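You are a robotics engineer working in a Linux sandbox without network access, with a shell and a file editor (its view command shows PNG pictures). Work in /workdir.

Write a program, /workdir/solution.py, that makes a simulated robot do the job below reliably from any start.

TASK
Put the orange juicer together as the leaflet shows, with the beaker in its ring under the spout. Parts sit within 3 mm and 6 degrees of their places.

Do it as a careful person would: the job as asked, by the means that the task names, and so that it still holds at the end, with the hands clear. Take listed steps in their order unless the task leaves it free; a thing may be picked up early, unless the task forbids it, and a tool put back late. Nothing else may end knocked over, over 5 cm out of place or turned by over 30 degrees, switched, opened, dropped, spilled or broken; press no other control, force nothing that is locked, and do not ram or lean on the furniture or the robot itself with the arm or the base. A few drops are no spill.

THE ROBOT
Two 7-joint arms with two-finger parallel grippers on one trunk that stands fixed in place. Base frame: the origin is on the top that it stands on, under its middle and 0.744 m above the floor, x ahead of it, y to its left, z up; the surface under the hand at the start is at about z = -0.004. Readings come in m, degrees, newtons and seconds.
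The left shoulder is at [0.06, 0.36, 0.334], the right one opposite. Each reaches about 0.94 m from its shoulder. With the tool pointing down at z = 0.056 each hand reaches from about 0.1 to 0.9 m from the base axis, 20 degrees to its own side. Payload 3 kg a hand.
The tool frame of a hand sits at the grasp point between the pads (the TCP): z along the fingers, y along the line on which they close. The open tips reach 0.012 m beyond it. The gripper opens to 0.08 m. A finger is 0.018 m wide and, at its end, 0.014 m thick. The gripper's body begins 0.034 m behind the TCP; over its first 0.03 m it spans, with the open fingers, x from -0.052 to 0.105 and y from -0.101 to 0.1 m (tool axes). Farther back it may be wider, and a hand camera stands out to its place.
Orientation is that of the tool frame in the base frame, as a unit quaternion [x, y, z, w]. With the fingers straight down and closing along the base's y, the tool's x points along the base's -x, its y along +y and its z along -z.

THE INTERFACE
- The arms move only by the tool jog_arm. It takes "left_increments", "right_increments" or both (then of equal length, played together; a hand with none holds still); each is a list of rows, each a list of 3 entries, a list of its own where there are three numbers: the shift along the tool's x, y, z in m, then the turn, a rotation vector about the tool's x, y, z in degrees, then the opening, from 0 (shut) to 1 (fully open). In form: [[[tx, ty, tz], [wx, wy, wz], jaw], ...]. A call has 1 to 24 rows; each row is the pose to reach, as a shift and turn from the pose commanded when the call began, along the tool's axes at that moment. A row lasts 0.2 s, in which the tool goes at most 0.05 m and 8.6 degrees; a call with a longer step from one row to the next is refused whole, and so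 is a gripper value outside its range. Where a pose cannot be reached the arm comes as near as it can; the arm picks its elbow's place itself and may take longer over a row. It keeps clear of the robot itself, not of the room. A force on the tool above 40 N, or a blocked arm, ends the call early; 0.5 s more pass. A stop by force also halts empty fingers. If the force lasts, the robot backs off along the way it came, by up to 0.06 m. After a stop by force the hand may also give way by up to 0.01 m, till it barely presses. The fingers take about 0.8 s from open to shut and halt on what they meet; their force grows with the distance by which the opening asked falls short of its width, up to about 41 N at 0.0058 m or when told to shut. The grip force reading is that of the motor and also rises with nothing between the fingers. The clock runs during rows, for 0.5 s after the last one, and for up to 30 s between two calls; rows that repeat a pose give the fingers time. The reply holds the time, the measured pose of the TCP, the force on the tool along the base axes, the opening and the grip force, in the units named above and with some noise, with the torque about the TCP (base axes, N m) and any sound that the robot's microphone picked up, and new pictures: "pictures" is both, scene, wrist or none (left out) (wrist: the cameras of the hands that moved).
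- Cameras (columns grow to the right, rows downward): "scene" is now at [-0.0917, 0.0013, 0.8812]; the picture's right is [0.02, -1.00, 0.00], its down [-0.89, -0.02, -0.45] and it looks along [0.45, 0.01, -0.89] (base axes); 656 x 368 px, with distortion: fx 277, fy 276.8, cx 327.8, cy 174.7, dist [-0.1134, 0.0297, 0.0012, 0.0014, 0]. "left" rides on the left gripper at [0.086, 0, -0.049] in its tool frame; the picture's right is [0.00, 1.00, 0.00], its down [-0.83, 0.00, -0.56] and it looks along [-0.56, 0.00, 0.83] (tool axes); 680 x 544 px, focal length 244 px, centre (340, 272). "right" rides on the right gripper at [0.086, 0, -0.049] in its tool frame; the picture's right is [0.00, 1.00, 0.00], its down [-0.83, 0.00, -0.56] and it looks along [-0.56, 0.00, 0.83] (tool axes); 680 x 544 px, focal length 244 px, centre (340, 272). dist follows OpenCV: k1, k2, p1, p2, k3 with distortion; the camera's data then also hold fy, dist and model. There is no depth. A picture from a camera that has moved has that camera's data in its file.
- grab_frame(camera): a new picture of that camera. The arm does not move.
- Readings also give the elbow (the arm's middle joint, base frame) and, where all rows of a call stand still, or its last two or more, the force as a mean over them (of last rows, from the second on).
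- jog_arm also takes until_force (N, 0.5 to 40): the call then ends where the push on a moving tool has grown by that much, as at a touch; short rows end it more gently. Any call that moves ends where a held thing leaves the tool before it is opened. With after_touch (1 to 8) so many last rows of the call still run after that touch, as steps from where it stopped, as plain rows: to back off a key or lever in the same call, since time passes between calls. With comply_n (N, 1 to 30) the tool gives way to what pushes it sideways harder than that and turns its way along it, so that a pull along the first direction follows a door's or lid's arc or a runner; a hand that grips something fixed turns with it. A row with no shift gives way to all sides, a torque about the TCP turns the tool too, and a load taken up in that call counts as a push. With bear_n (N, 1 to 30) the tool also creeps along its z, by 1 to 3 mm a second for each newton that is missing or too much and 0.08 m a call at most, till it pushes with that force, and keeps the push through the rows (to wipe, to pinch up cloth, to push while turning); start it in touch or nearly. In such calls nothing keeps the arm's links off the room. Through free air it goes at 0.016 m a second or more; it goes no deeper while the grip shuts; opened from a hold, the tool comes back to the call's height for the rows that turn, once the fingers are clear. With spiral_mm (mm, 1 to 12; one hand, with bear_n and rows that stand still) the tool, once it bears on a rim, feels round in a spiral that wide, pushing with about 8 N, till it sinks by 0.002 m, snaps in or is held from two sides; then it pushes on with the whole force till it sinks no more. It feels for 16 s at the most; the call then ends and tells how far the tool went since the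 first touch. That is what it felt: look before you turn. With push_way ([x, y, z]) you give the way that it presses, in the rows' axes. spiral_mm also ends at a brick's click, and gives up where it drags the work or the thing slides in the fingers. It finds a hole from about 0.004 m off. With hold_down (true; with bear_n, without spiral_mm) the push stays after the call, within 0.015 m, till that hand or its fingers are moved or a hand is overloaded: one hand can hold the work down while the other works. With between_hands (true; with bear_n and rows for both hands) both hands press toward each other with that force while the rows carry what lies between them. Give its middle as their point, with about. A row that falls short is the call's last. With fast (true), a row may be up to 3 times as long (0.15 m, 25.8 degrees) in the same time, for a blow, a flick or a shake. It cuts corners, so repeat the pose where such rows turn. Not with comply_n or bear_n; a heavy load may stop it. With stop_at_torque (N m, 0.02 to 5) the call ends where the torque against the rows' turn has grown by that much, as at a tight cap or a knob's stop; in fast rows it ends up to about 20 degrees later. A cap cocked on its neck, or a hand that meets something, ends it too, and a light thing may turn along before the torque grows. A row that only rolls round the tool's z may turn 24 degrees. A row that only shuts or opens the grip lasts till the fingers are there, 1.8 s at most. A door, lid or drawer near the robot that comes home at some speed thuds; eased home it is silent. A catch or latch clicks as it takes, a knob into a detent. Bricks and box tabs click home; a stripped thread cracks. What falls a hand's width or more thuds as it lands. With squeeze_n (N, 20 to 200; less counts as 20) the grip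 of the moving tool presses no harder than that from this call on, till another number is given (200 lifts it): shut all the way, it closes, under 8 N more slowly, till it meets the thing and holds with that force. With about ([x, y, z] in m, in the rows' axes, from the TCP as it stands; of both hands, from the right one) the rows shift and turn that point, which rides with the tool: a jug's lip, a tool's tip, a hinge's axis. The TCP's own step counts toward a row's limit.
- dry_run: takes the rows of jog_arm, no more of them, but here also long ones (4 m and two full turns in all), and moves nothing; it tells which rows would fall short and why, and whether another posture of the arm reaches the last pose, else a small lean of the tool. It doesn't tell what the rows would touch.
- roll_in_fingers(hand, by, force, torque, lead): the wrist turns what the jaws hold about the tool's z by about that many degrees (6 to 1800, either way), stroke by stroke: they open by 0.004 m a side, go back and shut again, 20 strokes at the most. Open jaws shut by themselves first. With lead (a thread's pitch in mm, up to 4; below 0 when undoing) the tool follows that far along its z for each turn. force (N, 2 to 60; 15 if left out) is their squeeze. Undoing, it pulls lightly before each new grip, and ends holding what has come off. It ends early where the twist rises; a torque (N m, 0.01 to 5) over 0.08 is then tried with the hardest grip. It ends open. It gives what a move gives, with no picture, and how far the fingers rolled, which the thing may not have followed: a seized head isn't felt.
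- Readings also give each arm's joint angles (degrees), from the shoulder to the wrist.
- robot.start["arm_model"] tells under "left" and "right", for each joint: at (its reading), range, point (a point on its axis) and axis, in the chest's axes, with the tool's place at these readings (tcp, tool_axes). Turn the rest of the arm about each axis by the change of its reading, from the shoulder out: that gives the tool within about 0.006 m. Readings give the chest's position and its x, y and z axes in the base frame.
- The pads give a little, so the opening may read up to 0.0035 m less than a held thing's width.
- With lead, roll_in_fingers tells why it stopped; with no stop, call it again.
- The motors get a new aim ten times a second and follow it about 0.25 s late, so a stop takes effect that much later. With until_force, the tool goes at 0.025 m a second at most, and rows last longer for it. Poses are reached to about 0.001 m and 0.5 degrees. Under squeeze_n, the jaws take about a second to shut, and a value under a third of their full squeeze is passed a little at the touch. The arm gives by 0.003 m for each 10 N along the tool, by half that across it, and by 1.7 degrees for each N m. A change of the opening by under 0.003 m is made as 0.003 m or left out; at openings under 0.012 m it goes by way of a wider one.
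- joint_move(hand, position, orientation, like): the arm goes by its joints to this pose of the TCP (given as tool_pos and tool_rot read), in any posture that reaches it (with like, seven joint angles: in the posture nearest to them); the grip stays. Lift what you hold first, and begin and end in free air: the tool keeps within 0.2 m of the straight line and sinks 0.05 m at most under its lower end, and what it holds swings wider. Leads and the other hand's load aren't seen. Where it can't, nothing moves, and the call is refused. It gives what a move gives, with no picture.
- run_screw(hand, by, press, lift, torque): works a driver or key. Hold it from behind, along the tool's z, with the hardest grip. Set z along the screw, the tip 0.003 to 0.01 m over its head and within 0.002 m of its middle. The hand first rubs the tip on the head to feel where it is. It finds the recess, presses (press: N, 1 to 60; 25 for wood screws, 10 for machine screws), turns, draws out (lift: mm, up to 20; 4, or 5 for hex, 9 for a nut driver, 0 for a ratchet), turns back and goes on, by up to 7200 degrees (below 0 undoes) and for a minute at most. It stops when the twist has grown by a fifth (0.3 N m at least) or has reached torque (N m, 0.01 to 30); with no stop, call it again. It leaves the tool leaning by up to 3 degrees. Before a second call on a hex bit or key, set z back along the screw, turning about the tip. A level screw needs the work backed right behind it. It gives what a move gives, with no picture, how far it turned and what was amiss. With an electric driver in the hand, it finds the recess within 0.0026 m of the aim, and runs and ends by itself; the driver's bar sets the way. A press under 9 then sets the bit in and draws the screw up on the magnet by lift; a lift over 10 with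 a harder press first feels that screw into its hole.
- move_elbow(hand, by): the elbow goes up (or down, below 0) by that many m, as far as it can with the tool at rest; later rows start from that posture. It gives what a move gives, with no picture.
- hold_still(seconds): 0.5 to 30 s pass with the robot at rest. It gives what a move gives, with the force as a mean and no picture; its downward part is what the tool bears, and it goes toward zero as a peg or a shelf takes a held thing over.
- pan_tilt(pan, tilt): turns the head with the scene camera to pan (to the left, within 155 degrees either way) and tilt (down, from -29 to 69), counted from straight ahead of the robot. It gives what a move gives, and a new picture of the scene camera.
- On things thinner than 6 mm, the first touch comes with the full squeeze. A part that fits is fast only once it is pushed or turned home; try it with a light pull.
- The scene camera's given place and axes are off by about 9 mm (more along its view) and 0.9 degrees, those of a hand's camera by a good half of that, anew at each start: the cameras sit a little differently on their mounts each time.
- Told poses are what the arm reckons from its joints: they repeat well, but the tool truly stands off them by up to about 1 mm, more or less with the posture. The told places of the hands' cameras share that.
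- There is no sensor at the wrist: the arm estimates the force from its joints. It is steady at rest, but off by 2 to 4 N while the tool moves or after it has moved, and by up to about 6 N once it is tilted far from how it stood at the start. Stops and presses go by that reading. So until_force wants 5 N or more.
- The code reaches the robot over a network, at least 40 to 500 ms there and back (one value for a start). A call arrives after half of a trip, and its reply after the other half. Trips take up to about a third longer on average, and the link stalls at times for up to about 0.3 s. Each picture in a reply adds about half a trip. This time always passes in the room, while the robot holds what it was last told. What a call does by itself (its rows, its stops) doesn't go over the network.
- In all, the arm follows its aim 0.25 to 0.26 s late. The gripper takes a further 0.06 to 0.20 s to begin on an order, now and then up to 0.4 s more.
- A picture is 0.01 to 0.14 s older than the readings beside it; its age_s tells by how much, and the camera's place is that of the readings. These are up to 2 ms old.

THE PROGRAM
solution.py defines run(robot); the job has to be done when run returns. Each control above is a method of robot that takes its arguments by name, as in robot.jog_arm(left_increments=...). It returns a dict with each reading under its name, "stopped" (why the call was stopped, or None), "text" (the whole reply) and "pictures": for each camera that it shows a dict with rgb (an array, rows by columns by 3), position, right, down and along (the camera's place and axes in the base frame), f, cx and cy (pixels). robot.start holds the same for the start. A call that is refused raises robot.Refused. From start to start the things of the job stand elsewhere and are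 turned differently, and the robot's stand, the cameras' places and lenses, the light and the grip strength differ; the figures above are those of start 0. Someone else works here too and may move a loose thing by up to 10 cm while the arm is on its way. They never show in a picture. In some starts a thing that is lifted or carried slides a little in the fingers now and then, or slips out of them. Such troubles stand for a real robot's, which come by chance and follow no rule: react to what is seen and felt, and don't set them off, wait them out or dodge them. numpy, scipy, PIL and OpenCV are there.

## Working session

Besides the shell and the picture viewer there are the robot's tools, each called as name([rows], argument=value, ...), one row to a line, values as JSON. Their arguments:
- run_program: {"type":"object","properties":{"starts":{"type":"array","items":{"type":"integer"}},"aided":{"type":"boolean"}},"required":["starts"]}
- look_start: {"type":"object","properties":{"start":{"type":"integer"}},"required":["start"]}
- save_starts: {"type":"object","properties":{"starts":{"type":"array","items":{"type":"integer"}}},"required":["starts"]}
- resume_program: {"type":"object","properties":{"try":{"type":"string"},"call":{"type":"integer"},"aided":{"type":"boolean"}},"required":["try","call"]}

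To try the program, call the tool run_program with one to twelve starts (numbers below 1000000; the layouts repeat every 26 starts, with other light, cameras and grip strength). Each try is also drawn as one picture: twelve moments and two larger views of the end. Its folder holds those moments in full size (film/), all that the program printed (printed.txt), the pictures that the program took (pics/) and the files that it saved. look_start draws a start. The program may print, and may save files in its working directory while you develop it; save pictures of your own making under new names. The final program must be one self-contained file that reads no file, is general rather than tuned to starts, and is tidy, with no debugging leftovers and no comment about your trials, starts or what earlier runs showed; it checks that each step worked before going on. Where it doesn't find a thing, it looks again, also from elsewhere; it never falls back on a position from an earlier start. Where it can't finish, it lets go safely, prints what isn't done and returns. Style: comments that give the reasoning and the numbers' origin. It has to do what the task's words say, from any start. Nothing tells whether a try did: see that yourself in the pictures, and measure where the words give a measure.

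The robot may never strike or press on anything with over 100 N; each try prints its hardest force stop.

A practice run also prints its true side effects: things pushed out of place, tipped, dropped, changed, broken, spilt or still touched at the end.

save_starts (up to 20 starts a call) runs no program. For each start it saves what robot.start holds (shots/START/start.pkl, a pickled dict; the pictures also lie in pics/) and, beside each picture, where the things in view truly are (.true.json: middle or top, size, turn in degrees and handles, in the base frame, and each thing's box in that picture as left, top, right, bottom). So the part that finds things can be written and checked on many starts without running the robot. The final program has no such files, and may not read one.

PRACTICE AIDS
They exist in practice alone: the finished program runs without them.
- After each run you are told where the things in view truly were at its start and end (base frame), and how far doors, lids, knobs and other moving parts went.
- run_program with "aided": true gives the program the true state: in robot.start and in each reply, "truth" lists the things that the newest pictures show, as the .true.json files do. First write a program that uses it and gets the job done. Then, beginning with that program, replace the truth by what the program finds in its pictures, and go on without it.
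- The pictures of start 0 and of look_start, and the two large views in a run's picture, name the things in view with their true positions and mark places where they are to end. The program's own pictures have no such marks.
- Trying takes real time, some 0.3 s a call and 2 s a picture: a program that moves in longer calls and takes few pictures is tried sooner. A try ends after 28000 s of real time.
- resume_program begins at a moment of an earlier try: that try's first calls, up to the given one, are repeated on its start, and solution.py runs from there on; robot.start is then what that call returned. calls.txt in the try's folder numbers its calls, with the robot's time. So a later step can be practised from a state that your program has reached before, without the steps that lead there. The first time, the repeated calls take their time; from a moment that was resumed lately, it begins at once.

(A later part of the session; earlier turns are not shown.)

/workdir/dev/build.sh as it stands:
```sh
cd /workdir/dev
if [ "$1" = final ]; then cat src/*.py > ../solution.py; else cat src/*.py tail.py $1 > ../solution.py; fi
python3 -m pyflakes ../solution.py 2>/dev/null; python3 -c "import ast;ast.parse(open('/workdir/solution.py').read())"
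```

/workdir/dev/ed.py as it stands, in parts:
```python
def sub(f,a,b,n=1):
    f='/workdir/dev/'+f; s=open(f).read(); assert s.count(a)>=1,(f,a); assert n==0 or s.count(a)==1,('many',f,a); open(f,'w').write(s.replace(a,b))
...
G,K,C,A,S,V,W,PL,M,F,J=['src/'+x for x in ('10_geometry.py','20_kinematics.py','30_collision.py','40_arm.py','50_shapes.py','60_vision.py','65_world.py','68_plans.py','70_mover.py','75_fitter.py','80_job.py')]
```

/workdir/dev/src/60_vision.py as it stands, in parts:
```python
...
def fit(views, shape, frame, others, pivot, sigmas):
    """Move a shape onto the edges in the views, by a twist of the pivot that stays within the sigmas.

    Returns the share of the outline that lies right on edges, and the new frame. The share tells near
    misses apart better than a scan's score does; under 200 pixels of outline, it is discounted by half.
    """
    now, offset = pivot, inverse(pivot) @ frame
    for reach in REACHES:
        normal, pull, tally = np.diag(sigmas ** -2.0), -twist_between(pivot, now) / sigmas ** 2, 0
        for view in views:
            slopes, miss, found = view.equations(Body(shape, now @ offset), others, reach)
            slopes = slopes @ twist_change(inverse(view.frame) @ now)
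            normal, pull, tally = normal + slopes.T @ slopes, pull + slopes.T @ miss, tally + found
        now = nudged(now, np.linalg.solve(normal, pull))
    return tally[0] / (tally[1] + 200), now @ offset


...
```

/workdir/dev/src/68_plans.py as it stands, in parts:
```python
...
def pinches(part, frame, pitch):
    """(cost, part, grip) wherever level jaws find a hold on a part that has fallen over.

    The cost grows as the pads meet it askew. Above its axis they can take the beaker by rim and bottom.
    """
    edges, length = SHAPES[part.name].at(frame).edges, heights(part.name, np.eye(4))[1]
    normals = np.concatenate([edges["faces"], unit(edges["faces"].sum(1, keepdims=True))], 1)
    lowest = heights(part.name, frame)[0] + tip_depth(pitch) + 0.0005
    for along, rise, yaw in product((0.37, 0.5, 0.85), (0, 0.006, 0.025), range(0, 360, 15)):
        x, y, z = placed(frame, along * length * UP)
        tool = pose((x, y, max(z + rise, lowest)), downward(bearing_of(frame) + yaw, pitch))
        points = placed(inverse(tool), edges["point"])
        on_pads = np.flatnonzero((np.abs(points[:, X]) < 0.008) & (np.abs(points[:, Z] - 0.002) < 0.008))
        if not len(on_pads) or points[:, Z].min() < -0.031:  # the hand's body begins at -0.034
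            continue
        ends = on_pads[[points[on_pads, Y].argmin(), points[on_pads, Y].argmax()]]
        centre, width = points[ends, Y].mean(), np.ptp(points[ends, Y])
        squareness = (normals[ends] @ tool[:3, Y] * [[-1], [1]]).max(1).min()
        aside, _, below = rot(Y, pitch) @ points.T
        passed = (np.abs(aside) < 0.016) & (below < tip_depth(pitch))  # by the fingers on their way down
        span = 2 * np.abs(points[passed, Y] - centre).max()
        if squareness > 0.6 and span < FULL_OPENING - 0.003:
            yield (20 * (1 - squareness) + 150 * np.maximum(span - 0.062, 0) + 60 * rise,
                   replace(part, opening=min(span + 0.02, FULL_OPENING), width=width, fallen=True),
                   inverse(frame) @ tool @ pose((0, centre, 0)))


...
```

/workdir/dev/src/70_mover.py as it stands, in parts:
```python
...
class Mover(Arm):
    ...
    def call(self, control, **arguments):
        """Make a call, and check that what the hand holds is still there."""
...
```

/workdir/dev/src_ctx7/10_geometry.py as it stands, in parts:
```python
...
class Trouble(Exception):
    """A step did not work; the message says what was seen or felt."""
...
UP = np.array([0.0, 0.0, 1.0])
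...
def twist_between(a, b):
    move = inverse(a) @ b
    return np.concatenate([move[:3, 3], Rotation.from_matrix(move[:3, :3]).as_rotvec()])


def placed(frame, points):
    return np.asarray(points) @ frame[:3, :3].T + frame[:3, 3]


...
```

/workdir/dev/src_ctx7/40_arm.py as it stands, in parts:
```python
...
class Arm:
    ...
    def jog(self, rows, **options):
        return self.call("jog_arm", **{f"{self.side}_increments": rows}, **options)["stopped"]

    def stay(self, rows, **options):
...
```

```bash
cd /workdir/dev; cat src/70_mover.py src/75_fitter.py
```

```text
# ---------------------------------------------------------------------------
# Getting about and looking
# ---------------------------------------------------------------------------
PARK = np.array([-130.0, -8, 0, 132, 0, 56, 0])  # the hand hangs beside the table, out of the other arm's way
CARRY_HEIGHT = 0.13  # clears the base, the tallest thing that someone may move into the way
SURVEY_HEIGHT = 0.31  # clears the finished juicer and the leaflet


class Mover(Arm):
    """An arm that gets about without touching anything, and looks at things."""

    def __init__(self, link, side, world):
        super().__init__(link, side)
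        self.world, self.other = world, None
        self.part = self.grip = None  # what it holds, and the tool's pose in that part's frame
        self.rng = np.random.default_rng(0)

    @property
    def held(self):
        """The frame of the part in the hand."""
        return self.tool @ inverse(self.grip)

    def call(self, control, **arguments):
        """Make a call, and check that what the hand holds is still there."""
        reply = super().call(control, **arguments)
        if "left the tool" in (reply.get("stopped") or ""):  # the jaws take a moment to show whether it is gone
            super().call("hold_still", seconds=1.5)
            reply = {**reply, "stopped": None}
        if self.part and self.width < 0.4 * self.part.width:
            name, self.part = self.part.name, None
            self.world.put(name, self.world.resting(name, self.held))
            raise Slip(f"the {name} slipped out of the fingers")
        return reply

    def obstacles(self, without=(), parked=False):
        return (TRUNK + arm_prisms(self.other.side, PARK if parked else self.other.joints)
                + self.world.room() + self.world.things(without))

    @property
    def balls(self):
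        return hand_balls(self.width, self.part and balls_at(inverse(self.grip), balls_round(self.part.name)))

    def advance(self, joints):
        """Go toward a posture; True on arrival.

        The robot refuses some clear joint moves: long ones with a load, and those that begin or
        end close to its body. Then the arm goes part of the way, by a short jog if need be.
        """
        start, tool = self.joints, tool_pose(self.side, joints)
        if not any(self.hop(start + share * (joints - start)) for share in (1, 0.6, 0.3)):
            share = 1 / max(1, np.abs(joints - start).max() / 20, np.linalg.norm((tool - self.tool)[:3, 3]) / 0.06)
            self.slide(tool_pose(self.side, start + share * (joints - start)), until_force=15)
        return self.is_at(tool, 0.006) and np.abs(self.joints - joints).max() < 15

    def travel(self, goal):
        """Go to a posture through free air, with a new route whenever the arm ends up elsewhere than planned."""
        for _ in range(10):
            start = self.joints
            hops = Router(self.side, start, goal, self.obstacles(), self.balls, CARRY_HEIGHT, 60, self.rng).route()
            if hops is None or all(map(self.advance, hops)) or np.abs(self.joints - start).max() < 1:
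                break
        return self.is_at(tool_pose(self.side, goal), 0.006)

    def go(self, ways, without=(), hand=None):
        """Go to the beginning of the best of some ways that the robot agrees to; False if there is none."""
        hand = self.balls if hand is None else hand
        return any(self.travel(approach.joints) and (len(approach.tools) == 1 or self.can_slide(approach.tools[1:]))
                   for approach in find_approaches(self.side, ways, self.obstacles(without), hand, self.joints, count=4))

    def has_room_at(self, tool, without):
        """Whether a way that was planned from afar is still open, now that its end has been seen from close by."""
        gap = ball_clearance(self.obstacles(without), tool[:3, 3], tool[:3, :3], self.balls).min()
        return gap > 0 and self.can_slide([tool])

    def move(self, tool, **options):
        """A straight move that has to arrive."""
        stopped = self.slide(tool, **options)
        if not self.is_at(tool):
            raise Trouble(f"the {self.side} hand did not arrive: {stopped or 'out of reach'}")

    def rise(self, height):
        self.slide(raised(self.tool, height))

    def park(self):
        if not self.is_at(tool_pose(self.side, PARK), 0.02) and not self.travel(PARK):
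            raise Trouble(f"the {self.side} arm finds no way to the side")

    def look(self):
        """A picture is a little older than its readings, so the arm comes to rest first."""
        self.call("hold_still", seconds=0.5)
        view = View(self, self.call("grab_frame", camera=self.side)["pictures"][self.side])
        if self.part:
            if self.part.name != "spindle":  # it mirrors the fingers, which hides its true edges
                self.measure_grip(view)
            view.foreground.append(Body(SHAPES[self.part.name], self.held))
        return view

    def measure_grip(self, view):
        """Between flat pads a part can slide along them and swing about the line of closing, and little else."""
        shape, tool = SHAPES[self.part.name], self.tool
        slides = MM * np.array(list(product(range(-8, 9), [0], range(-15, 16)))) @ tool[:3, :3].T
        starts = [(0.2, self.held)]  # it has most likely stayed as it was
        for swing in range(-30, 31, 10):
            frames = [tool @ pose(axes=rot(Y, swing + angle)) @ inverse(self.grip) for angle in range(-4, 5, 2)]
            starts.append((0, best_place([view], shape, frames, slides, blur=2)))
        loose = self.part.name == "bowl"  # it hangs by its wall
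        sigmas = np.array([0.0015, 0.0004, 0.0007, *np.radians([0.5 + 1.5 * loose, 1.5, 0.5 + loose])])
        fits = []
        for bonus, frame in starts:
            share, frame = fit([view], shape, frame, (), tool, sigmas)
            fits.append((bonus + share + score_at([view], shape, frame), frame))
        before, self.grip = self.grip, inverse(best(fits)[1]) @ tool
        if tilt_of(self.grip @ inverse(before)) > 14 and not self.part.fallen:
            raise Trouble(f"the {self.part.name} has swung round in the fingers")

    def look_round(self, x, y):
        """Views of a place from four sides. The hand's own place varies too, or the calibration couldn't tell its yaw."""
        views, sign = [], np.sign(SHOULDER[self.side][Y])
        for yaw, back in ((90, -0.05), (0, 0.0), (-90, 0.05), (180, 0.0)):
            axes = downward(sign * yaw, 10)
            ways = [([pose((x, y, SURVEY_HEIGHT) + back * axes[:, X] * (1, 1, 0) + shift, axes)], 30 * np.linalg.norm(shift))
                    for shift in grid(0.12, 0.06, (0, 0.06))]
            if self.go(ways):
                views.append(self.look())
        return views

    def has_stayed(self, name, views):
        """Look at a thing once more, and add the picture to the views. False if it has been moved."""
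        world, view = self.world, self.look()
        before, carrier = world.frame(name), world.carrier(name)
        world.follow_neighbours(name, [view])
        seen = world.follow(carrier, [view])
        if not seen:
            world.mistakes.append((carrier, world.frame(carrier)))
        if not seen or carrier in world.glimpsed:
            self.rise(0.05)
            may_have_fallen = carrier in PARTS
            if may_have_fallen or not world.find_again(carrier, self.look_round(*world.frame(name)[:2, 3])):
                raise Trouble(f"the {name} is not where it was")
            return False
        if apart(world.frame(name), before) > MOVED:
            return False
        views.append(view)
        for thing in dict.fromkeys((carrier, name)):
            world.put(thing, world.refine(thing, views, world.frame(thing))[1])
        return True


# ---------------------------------------------------------------------------
# Picking parts up and fitting them
# ---------------------------------------------------------------------------
SQUEEZE = 30  # N; all parts are rigid and light
TOUCH = 7  # N; the force reading is off by up to 4 N in motion
SEATED = 0.002  # a part that misses its seat stays at least 0.004 m too high
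SPINDLE_CORNERS = 0.01386  # across the corners of a hexagon with 0.012 m across its flats
MIDDLE = np.array([0.33, 0, 0])  # of the table, where both hands reach well


class Fitter(Mover):
    """An arm that handles the parts."""

    def cost_to_pick(self, part, grip):
        frame = self.world.frame(part.name)
        if not (part.fallen or palm_fits(grip, bulk(part.name, np.eye(4)))):
            return np.inf
        found = find_approaches(self.side, ways_to_pick(part, frame, grip),
                                self.obstacles([part.name] + self.world.stacked_at(frame), parked=True),
                                hand_balls(part.opening), PARK)
        return found[0].cost if found else np.inf

    def cost_to_fit(self, part, grip):
        seat = self.world.seat(part)
        below = self.world.stacked_at(seat)
        if "bowl" in below and part.name != "bowl" and not palm_fits(seat @ grip, bulk("bowl", self.world.frame("bowl"))[:1]):
            return np.inf
        found = find_approaches(self.side, ways_to_seat(part, seat, grip), self.obstacles([part.name] + below, parked=True),
                                swept_balls(part, grip), PARK)
        return found[0].cost if found else np.inf

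    def facing(self, part, frame, grip):
        """Of the frames in which the part fills the same room, the one that takes the least turn of the hand."""
        turn = yaw_of(inverse(frame) @ self.tool @ inverse(grip))
        return frame @ upright(0, 0, 0, turn - (wrapped(turn, part.period) if part.period else 0))

    def grasp(self, part, grip):
        """Shut the jaws on a part. False if it turned out to be elsewhere, which calls for a new plan."""
        world, name, views = self.world, part.name, []
        frame = world.frame(name)
        reached = [name] + world.stacked_at(frame)
        self.set_jaws(part.opening)
        if not self.go(ways_to_pick(part, frame, grip), reached):
            raise Trouble(f"the {self.side} hand can't get to the {name}")
        clear = min(heights(name, frame)[1] - (frame @ grip)[Z, 3] + 0.02, HOVER)
        for height in (clear, 0, 0):
            stayed = self.has_stayed(name, views)
            frame = self.facing(part, world.frame(name), grip)
            if not (stayed and self.has_room_at(frame @ grip, reached)):
                self.rise(0.05 * (height == 0))
                return False
            self.move(raised(frame @ grip, height), until_force=10)
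        self.set_jaws(0, squeeze_n=SQUEEZE)
        if part is PARTS["spindle"]:
            frame = self.square_up(frame, grip)
        if part.fallen and 0.008 < self.width < part.width + 0.012:  # it may swing round as the jaws shut
            part = replace(part, width=self.width)
        if abs(self.width - part.width) > 0.0012 + 0.04 * part.width:
            width = self.width
            self.set_jaws(part.opening)
            raise Trouble(f"the jaws shut to {width:.4f} m on the {name}")
        slack = placed(inverse(frame @ grip), self.tool[:3, 3]) * (1, 0, 1)  # the jaws centre the part between them
        self.part, self.grip = part, grip @ pose(slack)
        return True

    def square_up(self, frame, grip):
        """The spindle's true frame. Jaws that meet its hexagon askew stay wider, which tells the angle but not its sign."""
        way, before = 1, np.inf
        for _ in range(3):
            askew = 30 - np.degrees(np.arccos(min((self.width + 0.00015) / SPINDLE_CORNERS, 1)))  # the pads give
            if askew < 3.5:
                break
            way, before = way if askew < before else -way, askew
            frame = turned(frame, way * askew)
            self.set_jaws(0.024)
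            self.move(frame @ grip)
            self.set_jaws(0)
        return frame

    def lift(self):
        del self.world.bodies[self.part.name]
        self.move(raised(self.tool, HOVER))
        self.look()

    def drag(self):
        """The base, at 2.4 kg, is too heavy to carry by its boss. The arm's spring takes most of its weight instead."""
        goal = self.world.seat(self.part) @ self.grip
        self.jog(self.rows([raised(self.tool, 0.007), raised(goal, 0.007), goal], 0.006))
        self.release(upright(*self.held[:2, 3], self.world.table, yaw_of(self.held)))
        self.has_stayed("base", [])

    def bring(self):
        """Carry the part to just over its seat, steering by pictures of both."""
        world, part = self.world, self.part
        for _ in range(4):
            seat = world.seat(part)
            if not self.go(ways_to_seat(part, seat, self.grip), world.stacked_at(seat), swept_balls(part, self.grip)):
                raise Trouble(f"the {self.side} hand can't bring the {part.name} to its seat")
            views = []
            for gap in (0.012, 0.003):
                if not self.has_stayed("base", views):
                    self.rise(part.lift * bool(views))
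                    break
                seat = world.seat(part)
                aside = way_in(part, seat) * (1, 1, 0) * (gap - 0.003) / 0.04
                self.move(shifted(self.facing(part, seat, self.grip) @ self.grip, aside + (part.entry + gap) * UP),
                          until_force=10)
            else:
                return
        raise Trouble("the base doesn't stay in its place")

    @property
    def height(self):
        """How far the held part is over its seat."""
        return self.held[Z, 3] - self.world.seat(self.part)[Z, 3]

    def lower(self, depth):
        """Go down slowly, till a touch or a little past the given depth."""
        self.slide(raised(self.tool, -depth - 0.003), step=0.002, until_force=TOUCH)

    def insert(self, circling):
        """Lower the part into its seat. Where it stops short it feels for the fit by turning and, if told, by circling."""
        part = self.part
        enough = part.entry / 2 if part.name == "spindle" else SEATED  # its place in the fingers can't be seen
        for turn in (0,) + FEELING_TURNS.get(part.name, ()):
            if turn:
                self.rise(0.003)
                self.slide(turned(self.held, turn) @ self.grip, stop_at_torque=0.4)
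            self.lower(self.height)
            on_hexagon = part.name == "lemon cone" and 0.024 < self.height < 0.0302  # centred, but not yet keyed
            if self.height > enough and not on_hexagon:
                if circling:
                    self.stay(10, bear_n=6, spiral_mm=3, push_way=(-UP @ self.tool[:3, :3]).tolist())
                    self.lower(self.height)
                self.look()  # it may only have slid down in the fingers
            if self.height < enough:
                return True
        return False

    def release(self, frame):
        part, self.part = self.part, None
        self.world.put(part.name, frame)
        self.set_jaws(part.opening)
        self.rise(HOVER)

    def fit_in(self):
        world, part = self.world, self.part
        for circling in (False, True, True):
            self.bring()
            if self.insert(circling):
                break
            print(f"The {part.name} stays {self.height:.3f} m over its seat.")
            self.rise(part.lift - self.height)
        else:
            raise Trouble(f"the {part.name} does not go in")
        self.release(self.facing(part, world.seat(part), self.grip))
        world.installed.append(part.name)
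        views = [self.look()]
        if not (world.follow("base", views) and world.looks_seated(part, views)):
            world.installed.pop()
            raise Trouble(f"the {part.name} is not plainly seen in its seat")

    def set_down(self):
        """Put the held part on a roomy spot. If it has to lie, its top should point to the robot, for the next pinch."""
        world, name = self.world, self.part.name
        end = world.on_table(name, putting(self.part, self.grip) @ inverse(self.grip))
        frames = np.array([shifted(turned(end, yaw), MIDDLE + shift) for shift in grid(0.3, 0.03) for yaw in range(0, 360, 30)])
        room = world.room_round(name, frames)
        cost = 10 * np.linalg.norm(frames[:, :2, 3] - MIDDLE[:2], axis=1) - 50 * np.minimum(room, 0.1)
        if tilt_of(end) > FALLEN:
            pinch = inverse(end) @ pose(middle(name, end)[:3, 3], downward(bearing_of(end), 45))
            hand = balls_at(pinch, np.vstack([HAND_BALLS, balls([0], [0], [-0.15, -0.23], 0.06)]))  # with the wrist
            cost += frames[:, X, Z] - 50 * np.minimum(world.room_round(name, frames, hand), 0.03)
        ways = [([raised(frames[k] @ self.grip, height) for height in (HOVER, 0.012)], cost[k])
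                for k in np.argsort(cost)[:400] if room[k] > 0.01]
        if not self.go(ways):
            raise Trouble(f"there is no room to put the {name} down")
        self.lower(heights(name, self.held)[0] - world.table)
        self.release(world.resting(name, self.held))

    def back_off(self):
        """Draw the hand up out of whatever it is in, and empty it."""
        if self.tool[Z, 3] < SURVEY_HEIGHT - 0.05:
            self.rise(self.part.lift if self.part else 0.05)
        if self.part:
            self.set_down()
```

```bash
cd /workdir/dev; cat src/80_job.py; cat tail.py
```

```text
# ---------------------------------------------------------------------------
# The job
# ---------------------------------------------------------------------------
SURVEYS = (((0.37, 0.13),), ((0.27, 0.06), (0.36, 0.32)), ((0.33, 0.0), (0.25, 0.2), (0.3, 0.45)))  # for the left hand
ROUNDS = 25  # for one part; slips and things moved by others use them up too
FAILURES = 7  # for one part, other than slips
DETOUR = 5  # points for putting a part down and taking it again
CRAMPED = 12  # points at which hand or arm has only a few millimetres to spare


@dataclass
class Plan:
    cost: float = np.inf
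    arm: Fitter = None
    part: Part = None
    grip: np.ndarray = None
    direct: bool = False  # whether that grip also serves at the seat


def cheapest(*plans):
    return min(plans, key=lambda plan: plan.cost)


def shunned(arm, grip, failed):
    """The cost of a grip's likeness to those that have failed."""
    return sum(3 * np.exp(-2 * np.linalg.norm(twist_between(grip, plan.grip))) for plan in failed if plan.arm is arm)


class Job:
    def __init__(self, robot):
        self.link, self.world = Link(robot), World()
        self.arms = left, right = [Fitter(self.link, side, self.world) for side in SIDES]
        left.other, right.other = right, left

    def survey(self, places):
        """Each hand in turn looks its half of the table over."""
        views = []
        for arm in self.arms:
            arm.other.park()
            arm.set_jaws(FULL_OPENING)
            for x, y in places:
                views += arm.look_round(x, y * np.sign(SHOULDER[arm.side][Y]))
        if not views:
            raise Trouble("the hands can't get over the table")
        return views

    def begin(self):
        """Draw the hands back from the wall, which isn't found yet, and look the table over."""
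        for arm in self.arms:
            arm.hop(np.array([arm.joints[0], -28, 0, 146, 0, 62, arm.joints[6]]))
        for places in SURVEYS:
            try:
                return self.world.discover(self.survey(places))
            except Trouble as trouble:
                print(f"Looking again: {trouble}.")
        raise Stuck("not everything was found")

    def plan(self, part, failed=()):
        """The best hand and grip for a part. The hand leans only as far as it has to."""
        if tilt_of(self.world.frame(part.name)) > FALLEN:
            return self.plan_rescue(part, failed)
        direct = detour = Plan()
        least_to_fit = np.inf
        for lean in range(0, 91, 5):
            for arm, pitch in product(self.arms, {lean, -lean}):
                for grip in grips(part, pitch):
                    extra = lean / 12 + 0.5 * bool(lean) + shunned(arm, grip, failed)
                    to_pick, to_fit = arm.cost_to_pick(part, grip), arm.cost_to_fit(part, grip)
                    least_to_fit = min(least_to_fit, to_fit + extra + DETOUR)
                    direct = cheapest(direct, Plan(to_pick + to_fit + extra, arm, part, grip, True))
                    detour = cheapest(detour, Plan(to_pick + extra, arm, part, grip))
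            chosen = cheapest(direct, replace(detour, cost=detour.cost + least_to_fit))
            if chosen.cost < 3.5 + lean / 7:
                break
        return chosen

    def plan_rescue(self, part, failed):
        """The best hand and pinch for a fallen part: one that stands it up, or else one that gets it into the open.

        The hand shares the quarter turn between a lean at the pick and one at putting it down.
        """
        offers, chosen = [], Plan()
        for pitch in range(-60, 61, 10):
            for cost, pinched, grip in pinches(part, self.world.frame(part.name), pitch):
                end = putting(pinched, grip)
                tilt = tilt_of(end @ inverse(grip))
                cost += (pitch ** 2 + (180 - tilt_of(end)) ** 2) / 40 ** 2 + (2 * DETOUR if tilt > part.rocking else tilt / 10)
                offers += [Plan(cost + shunned(arm, grip, failed), arm, pinched, grip) for arm in self.arms]
        for offer in sorted(offers, key=lambda plan: plan.cost):
            if offer.cost < chosen.cost - 1:
                chosen = cheapest(chosen, replace(offer, cost=offer.cost + offer.arm.cost_to_pick(offer.part, offer.grip)))
        return chosen

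    def foresee(self, part, base):
        """The cost of a part's plan once its turn has come, with the base at some frame."""
        world, kept = self.world, self.world.bodies
        world.bodies = {name: copy(body) for name, body in kept.items()}
        world.put("base", base)
        for name in list(PARTS)[:list(PARTS).index(part.name)]:
            world.put(name, world.seat(PARTS[name]))
        cost = self.plan(part).cost
        world.bodies = kept
        return cost

    def plan_room(self, failed):
        """Think the whole job through. If the base stands where it leaves a hand no room: a plan to draw it aside."""
        world, base = self.world, self.world.frame("base")
        if "spindle" in world.installed:  # it fills the boss, by which the base is drawn
            return None
        cramped = [part for part in PARTS.values()
                   if part.name not in world.installed and tilt_of(world.frame(part.name)) < FALLEN
                   and self.foresee(part, base) > CRAMPED]
        if not cramped:
            return None
        steps = [pose(length * rot(Z, bearing)[:, X]) for length in (0.05, 0.1) for bearing in range(0, 360, 30)]
        rooms = [world.room_round("base", in_steps([base, base @ step], 0.02)[1:]) for step in steps]
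        for k in np.argsort([-room[-1] for room in rooms])[:10]:
            if rooms[k].min() > 0.01 and all(self.foresee(part, base @ steps[k]) < CRAMPED for part in cramped):
                plan = self.plan(replace(BASE, seat=steps[k]), failed)
                if plan.direct:
                    return plan
        return None

    def find(self, part):
        """Look for a part round the place where it was last seen, and failing that all over the table.

        What is found from afar is looked at again from close by.
        """
        world, name, surveys = self.world, part.name, list(SURVEYS[1:])
        for _ in range(6):
            last = world.frame(name)
            arm = self.arms[int(last[Y, 3] < 0)]
            arm.other.park()
            arm.set_jaws(FULL_OPENING)
            views = arm.look_round(*last[:2, 3])
            world.follow_neighbours(name, views)
            if views and world.hunt(part, views, tiles_round(last, 0.2)):
                if apart(world.frame(name), last) < 0.1:
                    return
            elif surveys:
                world.hunt(part, self.survey(surveys.pop(0)), TABLE_TILES)
            else:
                break
        raise Stuck(f"the {name} is nowhere to be seen")

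    def carry_out(self, plan):
        """Returns whether the part has to be looked for afterwards."""
        arm = plan.arm
        if plan.cost == np.inf:
            raise Trouble("no hand reaches both the part and its seat")
        arm.other.park()
        if not arm.grasp(plan.part, plan.grip):
            return False
        if plan.part.name == "base":
            arm.drag()
            return False
        arm.lift()
        if plan.direct:
            arm.fit_in()
        else:
            arm.set_down()
        return plan.part.fallen

    def handle(self, part):
        """Fit a part into its seat. After any trouble the hands are emptied, and the part is looked for afresh."""
        world, failed, in_doubt = self.world, [], False
        for _ in range(ROUNDS):
            plan = Plan()
            try:
                if in_doubt:
                    for arm in self.arms:
                        arm.back_off()
                    self.find(part)
                    if world.is_seated(part, world.frame(part.name)):
                        world.put(part.name, world.seat(part))
                        world.installed.append(part.name)
                if part.name in world.installed:
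                    return
                if len(failed) >= FAILURES:
                    break
                plan = self.plan_room(failed) or self.plan(part, failed)
                in_doubt = self.carry_out(plan)
            except Trouble as trouble:
                print(f"Trying again: {trouble}.")
                in_doubt = True
                if not isinstance(trouble, Slip):
                    failed.append(plan)
        raise Stuck(f"the {part.name} could not be fitted")

    def withdraw(self):
        """Leave the hands empty and clear of everything."""
        for arm in self.arms:
            with suppress(Trouble):
                arm.back_off()
            with suppress(Trouble):
                if arm.part:  # there is no way to a free spot, so it is let down right here
                    arm.slide(raised(arm.tool, self.world.table - heights(arm.part.name, arm.held)[0]), until_force=TOUCH)
                    arm.release(arm.held)
                arm.park()


def run(robot):
    job = Job(robot)
    try:
        job.begin()
        for part in PARTS.values():
            job.handle(part)
            print(f"The {part.name} is in its place.")
        print("The juicer is put together.")
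    except (Stuck, Trouble) as reason:
        missing = ", ".join(name for name in PARTS if name not in job.world.installed)
        print(f"Not done, since {reason}. Still to be fitted: {missing}.")
    job.withdraw()


# ---- development only
import pickle,time,traceback
np.set_printoptions(precision=1,suppress=True,linewidth=200)
NAMES={'juicer base':'base','juice beaker':'beaker','drive spindle':'spindle','spindle holder':'holder','juicer bowl':'bowl','pulp strainer':'strainer','lemon cone':'lemon cone','orange cone':'orange cone','dust cover':'cover','leaflet':'leaflet'}
LOG=[]; TR={}; OUT=[]
def P(*a): OUT.append(f'[{len(LOG)-1}] '+' '.join(f'{x:.2f}' if isinstance(x,(float,np.floating)) else str(x) for x in a)); ECHO and print(OUT[-1],flush=True)
ECHO=False
def tfr(n):
    t=TR[n]; return upright(*t['centre'][:2],t['foot_top_z'][0],t['yaw'])@pose((0,{'base':0.04,'bowl':0.0155}.get(n,0),0))
def err(n,f):
    if n not in TR: return f'{f[:3,3]*1000} yaw {yaw_of(f):.1f} tilt {tilt_of(f):.1f}'
    if tilt_of(f)>8 or TR[n]['tilt']>8: return f"cerr {(placed(middle(n,f),(0,-0.0155*(n=='bowl'),0))-TR[n]['centre'])*1000} tilt {tilt_of(f):.0f}/{TR[n]['tilt']}"
    return f"err {(f-tfr(n))[:3,3]*1000}"+(f" yaw {wrapped(yaw_of(f)-TR[n]['yaw'],PERIODS[n]):.1f}" if n in PERIODS else '')+(f" tilt {tilt_of(f):.1f}/{TR[n]['tilt']}" if tilt_of(f)>0.2 or TR[n]['tilt'] else '')
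def note(c,a,r):
    LOG.append((c,a,r if isinstance(r,str) else {**r,'pictures':{k:{q:v for q,v in p.items() if q!='rgb'} for k,p in (r.get('pictures') or {}).items()}}))
    if isinstance(r,str): return P('REFUSED',c,r[:150])
    for t in r.get('truth',[]) if c in('grab_frame','start') else []:
        if t['name'] in NAMES: TR[NAMES[t['name']]]=t
    if r.get('stopped') and 'as much as' not in r['stopped']: P('STOPPED',c,r['stopped'][:200])
    if 'spiral_mm' in a: P('spiral',[l[:160] for l in r['text'].split('\n') if not l.startswith(('left','right','chest','head','time','truth'))])
def wrap(cls,name,after,before=None):
    f=getattr(cls,name)
    def g(*a,**k):
        b=before(*a,**k) if before else None; r=f(*a,**k); after and after(r,b,*a,**k); return r
    setattr(cls,name,g)
_call=Link.call
def call(s,c,**a):
    try: r=_call(s,c,**a)
    except s.robot.Refused as e: note(c,a,str(e)); raise
    note(c,a,r); return r
Link.call=call
SC=[]
wrap(World,'refine',lambda r,b,*a,**k:SC.append(round(float(r[0]),2)))
def fol(r,b,w,n,v,*a,**k):
    d=apart(b,w.frame(n))*1000
    if n in CUR or d>5 or not r: P('   follow',n,len(v),r,SC[:],f'moved {d:.1f}',err(n,w.frame(n)))
CUR=['base','']
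wrap(World,'follow',fol,lambda w,n,*a,**k:(SC.clear(),w.frame(n))[1])
wrap(World,'discover',lambda r,b,w,v:P('discover',len(v),w.table*1000,*[f'\n      {n} {err(n,w.frame(n))}' for n in w.bodies],[mm6(twist_between(np.eye(4),x.mount)) for x in dict.fromkeys(q.arm for q in v)]))
def mm6(t): return np.r_[t[:3]*1000,np.degrees(t[3:])]
_best=best; LB=[]
def best(pairs):
    pairs=list(pairs); LB[:]=pairs; return _best(pairs)
_score_at=score_at; LS=[0]
def score_at(*a,**k): LS[0]=_score_at(*a,**k); return LS[0]
wrap(Mover,'measure_grip',lambda r,b,a,v:P('   grip',LB[0][0],max(x[0] for x in LB[1:]),'change',mm6(twist_between(np.eye(4),inverse(a.grip)@b)),'w',a.width*1000,err(a.part.name,a.held)),lambda a,v:a.grip)
wrap(World,'hunt',lambda r,b,w,p,v,t:P('HUNT',p.name,len(v),r,'score',LS[0],'share',max(x[0] for x in LB),w.frame(p.name)[:3,3]*1000,err(p.name,w.frame(p.name)),'level',w.is_level(p.name,w.frame(p.name))))
wrap(World,'looks_seated',lambda r,b,w,p,v:P('SEATED?',p.name,r,'level',LB[0][0],'free',LB[1][0],'score',LS[0],*[f"{(f-w.seat(p))[:3,3]*1000} t{tilt_of(f):.0f}" for _,f in LB],err(p.name,w.frame(p.name))))
wrap(Job,'plan_rescue',lambda r,b,j,p,f:r.arm and P('RESCUE',r.arm.side,'pitch',*[round(np.degrees(np.arcsin(t[2,0]))) for t in(j.world.frame(p.name)@r.grip,putting(r.part,r.grip))],'skew',round(np.degrees(np.arcsin(min(1,abs(r.grip[2,1]))))),'at',r.grip[:3,3]*1000,'w',r.part.width*1000,'end',tilt_of(putting(r.part,r.grip)@inverse(r.grip))))
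wrap(Fitter,'square_up',lambda r,b,a,f,g:P('   square',b*1000,a.width*1000,err('spindle',r)),lambda a,f,g:a.width)
wrap(Job,'plan',lambda r,b,j,p,*a:(CUR.__setitem__(1,p.name),P('PLAN',p.name,r.cost,r.arm and (r.arm.side,round(np.degrees(np.arcsin(r.grip[2,0]))),r.direct),'cpu',round(time.process_time()-b),'t',j.link.readings['time'])),lambda *a:time.process_time())
wrap(Fitter,'lower',lambda r,b,a,d:a.part and a.part is not BASE and P('   lower',(a.held-a.world.seat(a.part))[:3,3]*1000,'F',a.reading('force')))
wrap(Mover,'travel',lambda r,b,a,g:(not r or len(LOG)-b>3) and P('   travel',a.side,r,len(LOG)-b,g.round()),lambda *a:len(LOG))
wrap(Arm,'can_slide',lambda r,b,a,t:r or P('   CANNOT SLIDE',a.link.readings['text'][:300]))
_run=run; _print=print
def print(*a,**k):
    _print(*a,**k)
    if not k: OUT.append(f'[{len(LOG)-1}] >>> '+' '.join(map(str,a)))
def run(robot):
    note('start',{},robot.start)
    try: _run(robot)
    except Exception: print(traceback.format_exc()[-1200:])
    finally:
        P('END cpu',time.process_time()); pickle.dump(LOG,open('log.pkl','wb')); open('dev.txt','w').write('\n'.join(OUT)+'\n')
```

```bash
cd /workdir/dev; cp -r src src_ctx8; cat ed.py; cat rs.sh; cat chk.py; ls ../runs | tail -3; ls ../runs/031_157 2>/dev/null | head -20
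```

```text
def sub(f,a,b,n=1):
    f='/workdir/dev/'+f; s=open(f).read(); assert s.count(a)>=1,(f,a); assert n==0 or s.count(a)==1,('many',f,a); open(f,'w').write(s.replace(a,b))
def between(f,a,b,new):
    f='/workdir/dev/'+f; s=open(f).read(); i=s.index(a); j=s.index(b,i+1) if b else len(s); open(f,'w').write(s[:i]+new+s[j:])
G,K,C,A,S,V,W,PL,M,F,J=['src/'+x for x in ('10_geometry.py','20_kinematics.py','30_collision.py','40_arm.py','50_shapes.py','60_vision.py','65_world.py','68_plans.py','70_mover.py','75_fitter.py','80_job.py')]
for d in /workdir/runs/$1*; do echo "== ${d##*/}"; grep -h "HUNT\|RESCUE\|>>> Try\|>>> The.*stays\|CANNOT\|Trace" $d/dev.txt | sed 's/>>> Trying again: the/!/; s/ out of the fingers//; s/ level True//; s/level False/LEANS/; s/ score//; s/ share//; s/\.[0-9]*\]/]/g; s/  */ /g; s/ cone//; s/pitch //; s/\.00//g' | cut -c1-${2:-120} | uniq -f1; done
# end state of aided tries from the last truths
from rl import *
for d in sorted(glob.glob('/workdir/runs/'+sys.argv[1]+'*')):
    L=pickle.load(open(d+'/log.pkl','rb')); T={}
    for c,a,r in L:
        if c=='grab_frame':
            T.update({NAMES[t['name']]:t for t in r.get('truth',[]) if t['name'] in NAMES})
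    if 'base' not in T: continue
    b=tframe(T['base']); out=[]
    for n,p in PARTS.items():
        if n not in T: out.append(n[:3]+' ?'); continue
        m=inverse(b@p.seat)@tframe(T[n]); e=np.linalg.norm(m[:3,3])*1000
        out.append(f"{n[:3]} {e:.1f}"+(f" y{yaw_of(m):.0f}" if n=='bowl' else '')+(f" t{T[n]['tilt']}" if T[n]['tilt'] else '')+('!!' if e>2.6 else ''))
    print(d.split('/')[-1],', '.join(out))
031_start167
031_start171
031_start181
```

```bash
cd /workdir/dev; cat > /tmp/e.py <<'EOF'
from ed import *
sub(PL,'''        x, y, z = placed(frame, along * length * UP)
''','''        if rise > 0.01 and not (part.name == "beaker" and yaw % 180 == 90):
            continue
        x, y, z = placed(frame, along * length * UP)
''')
sub(PL,'''    The cost grows as the pads meet it askew. Above its axis they can take the beaker by rim and bottom.
''','''    The cost grows as the pads meet it askew. Well above its axis a round body would squirt out of
    the jaws, but there they can take the beaker by rim and bottom.
''')
sub(V,"-twist_between(pivot, now) / sigmas ** 2, 0\n","-twist_between(pivot, now) / sigmas ** 2, np.zeros(2)\n")
sub(A,'''        return self.call("jog_arm", **{f"{self.side}_increments": rows}, **options)["stopped"]
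''','''        """Play some rows; returns why the call was stopped, if it was."""
        try:
            return self.call("jog_arm", **{f"{self.side}_increments": rows}, **options)["stopped"]
        except self.link.robot.Refused as refusal:
            raise Trouble(f"the robot refuses a jog: {refusal}") from refusal
''')
EOF
PYTHONPATH=. python3 /tmp/e.py && sh build.sh && echo ok
```

```text
ok
```

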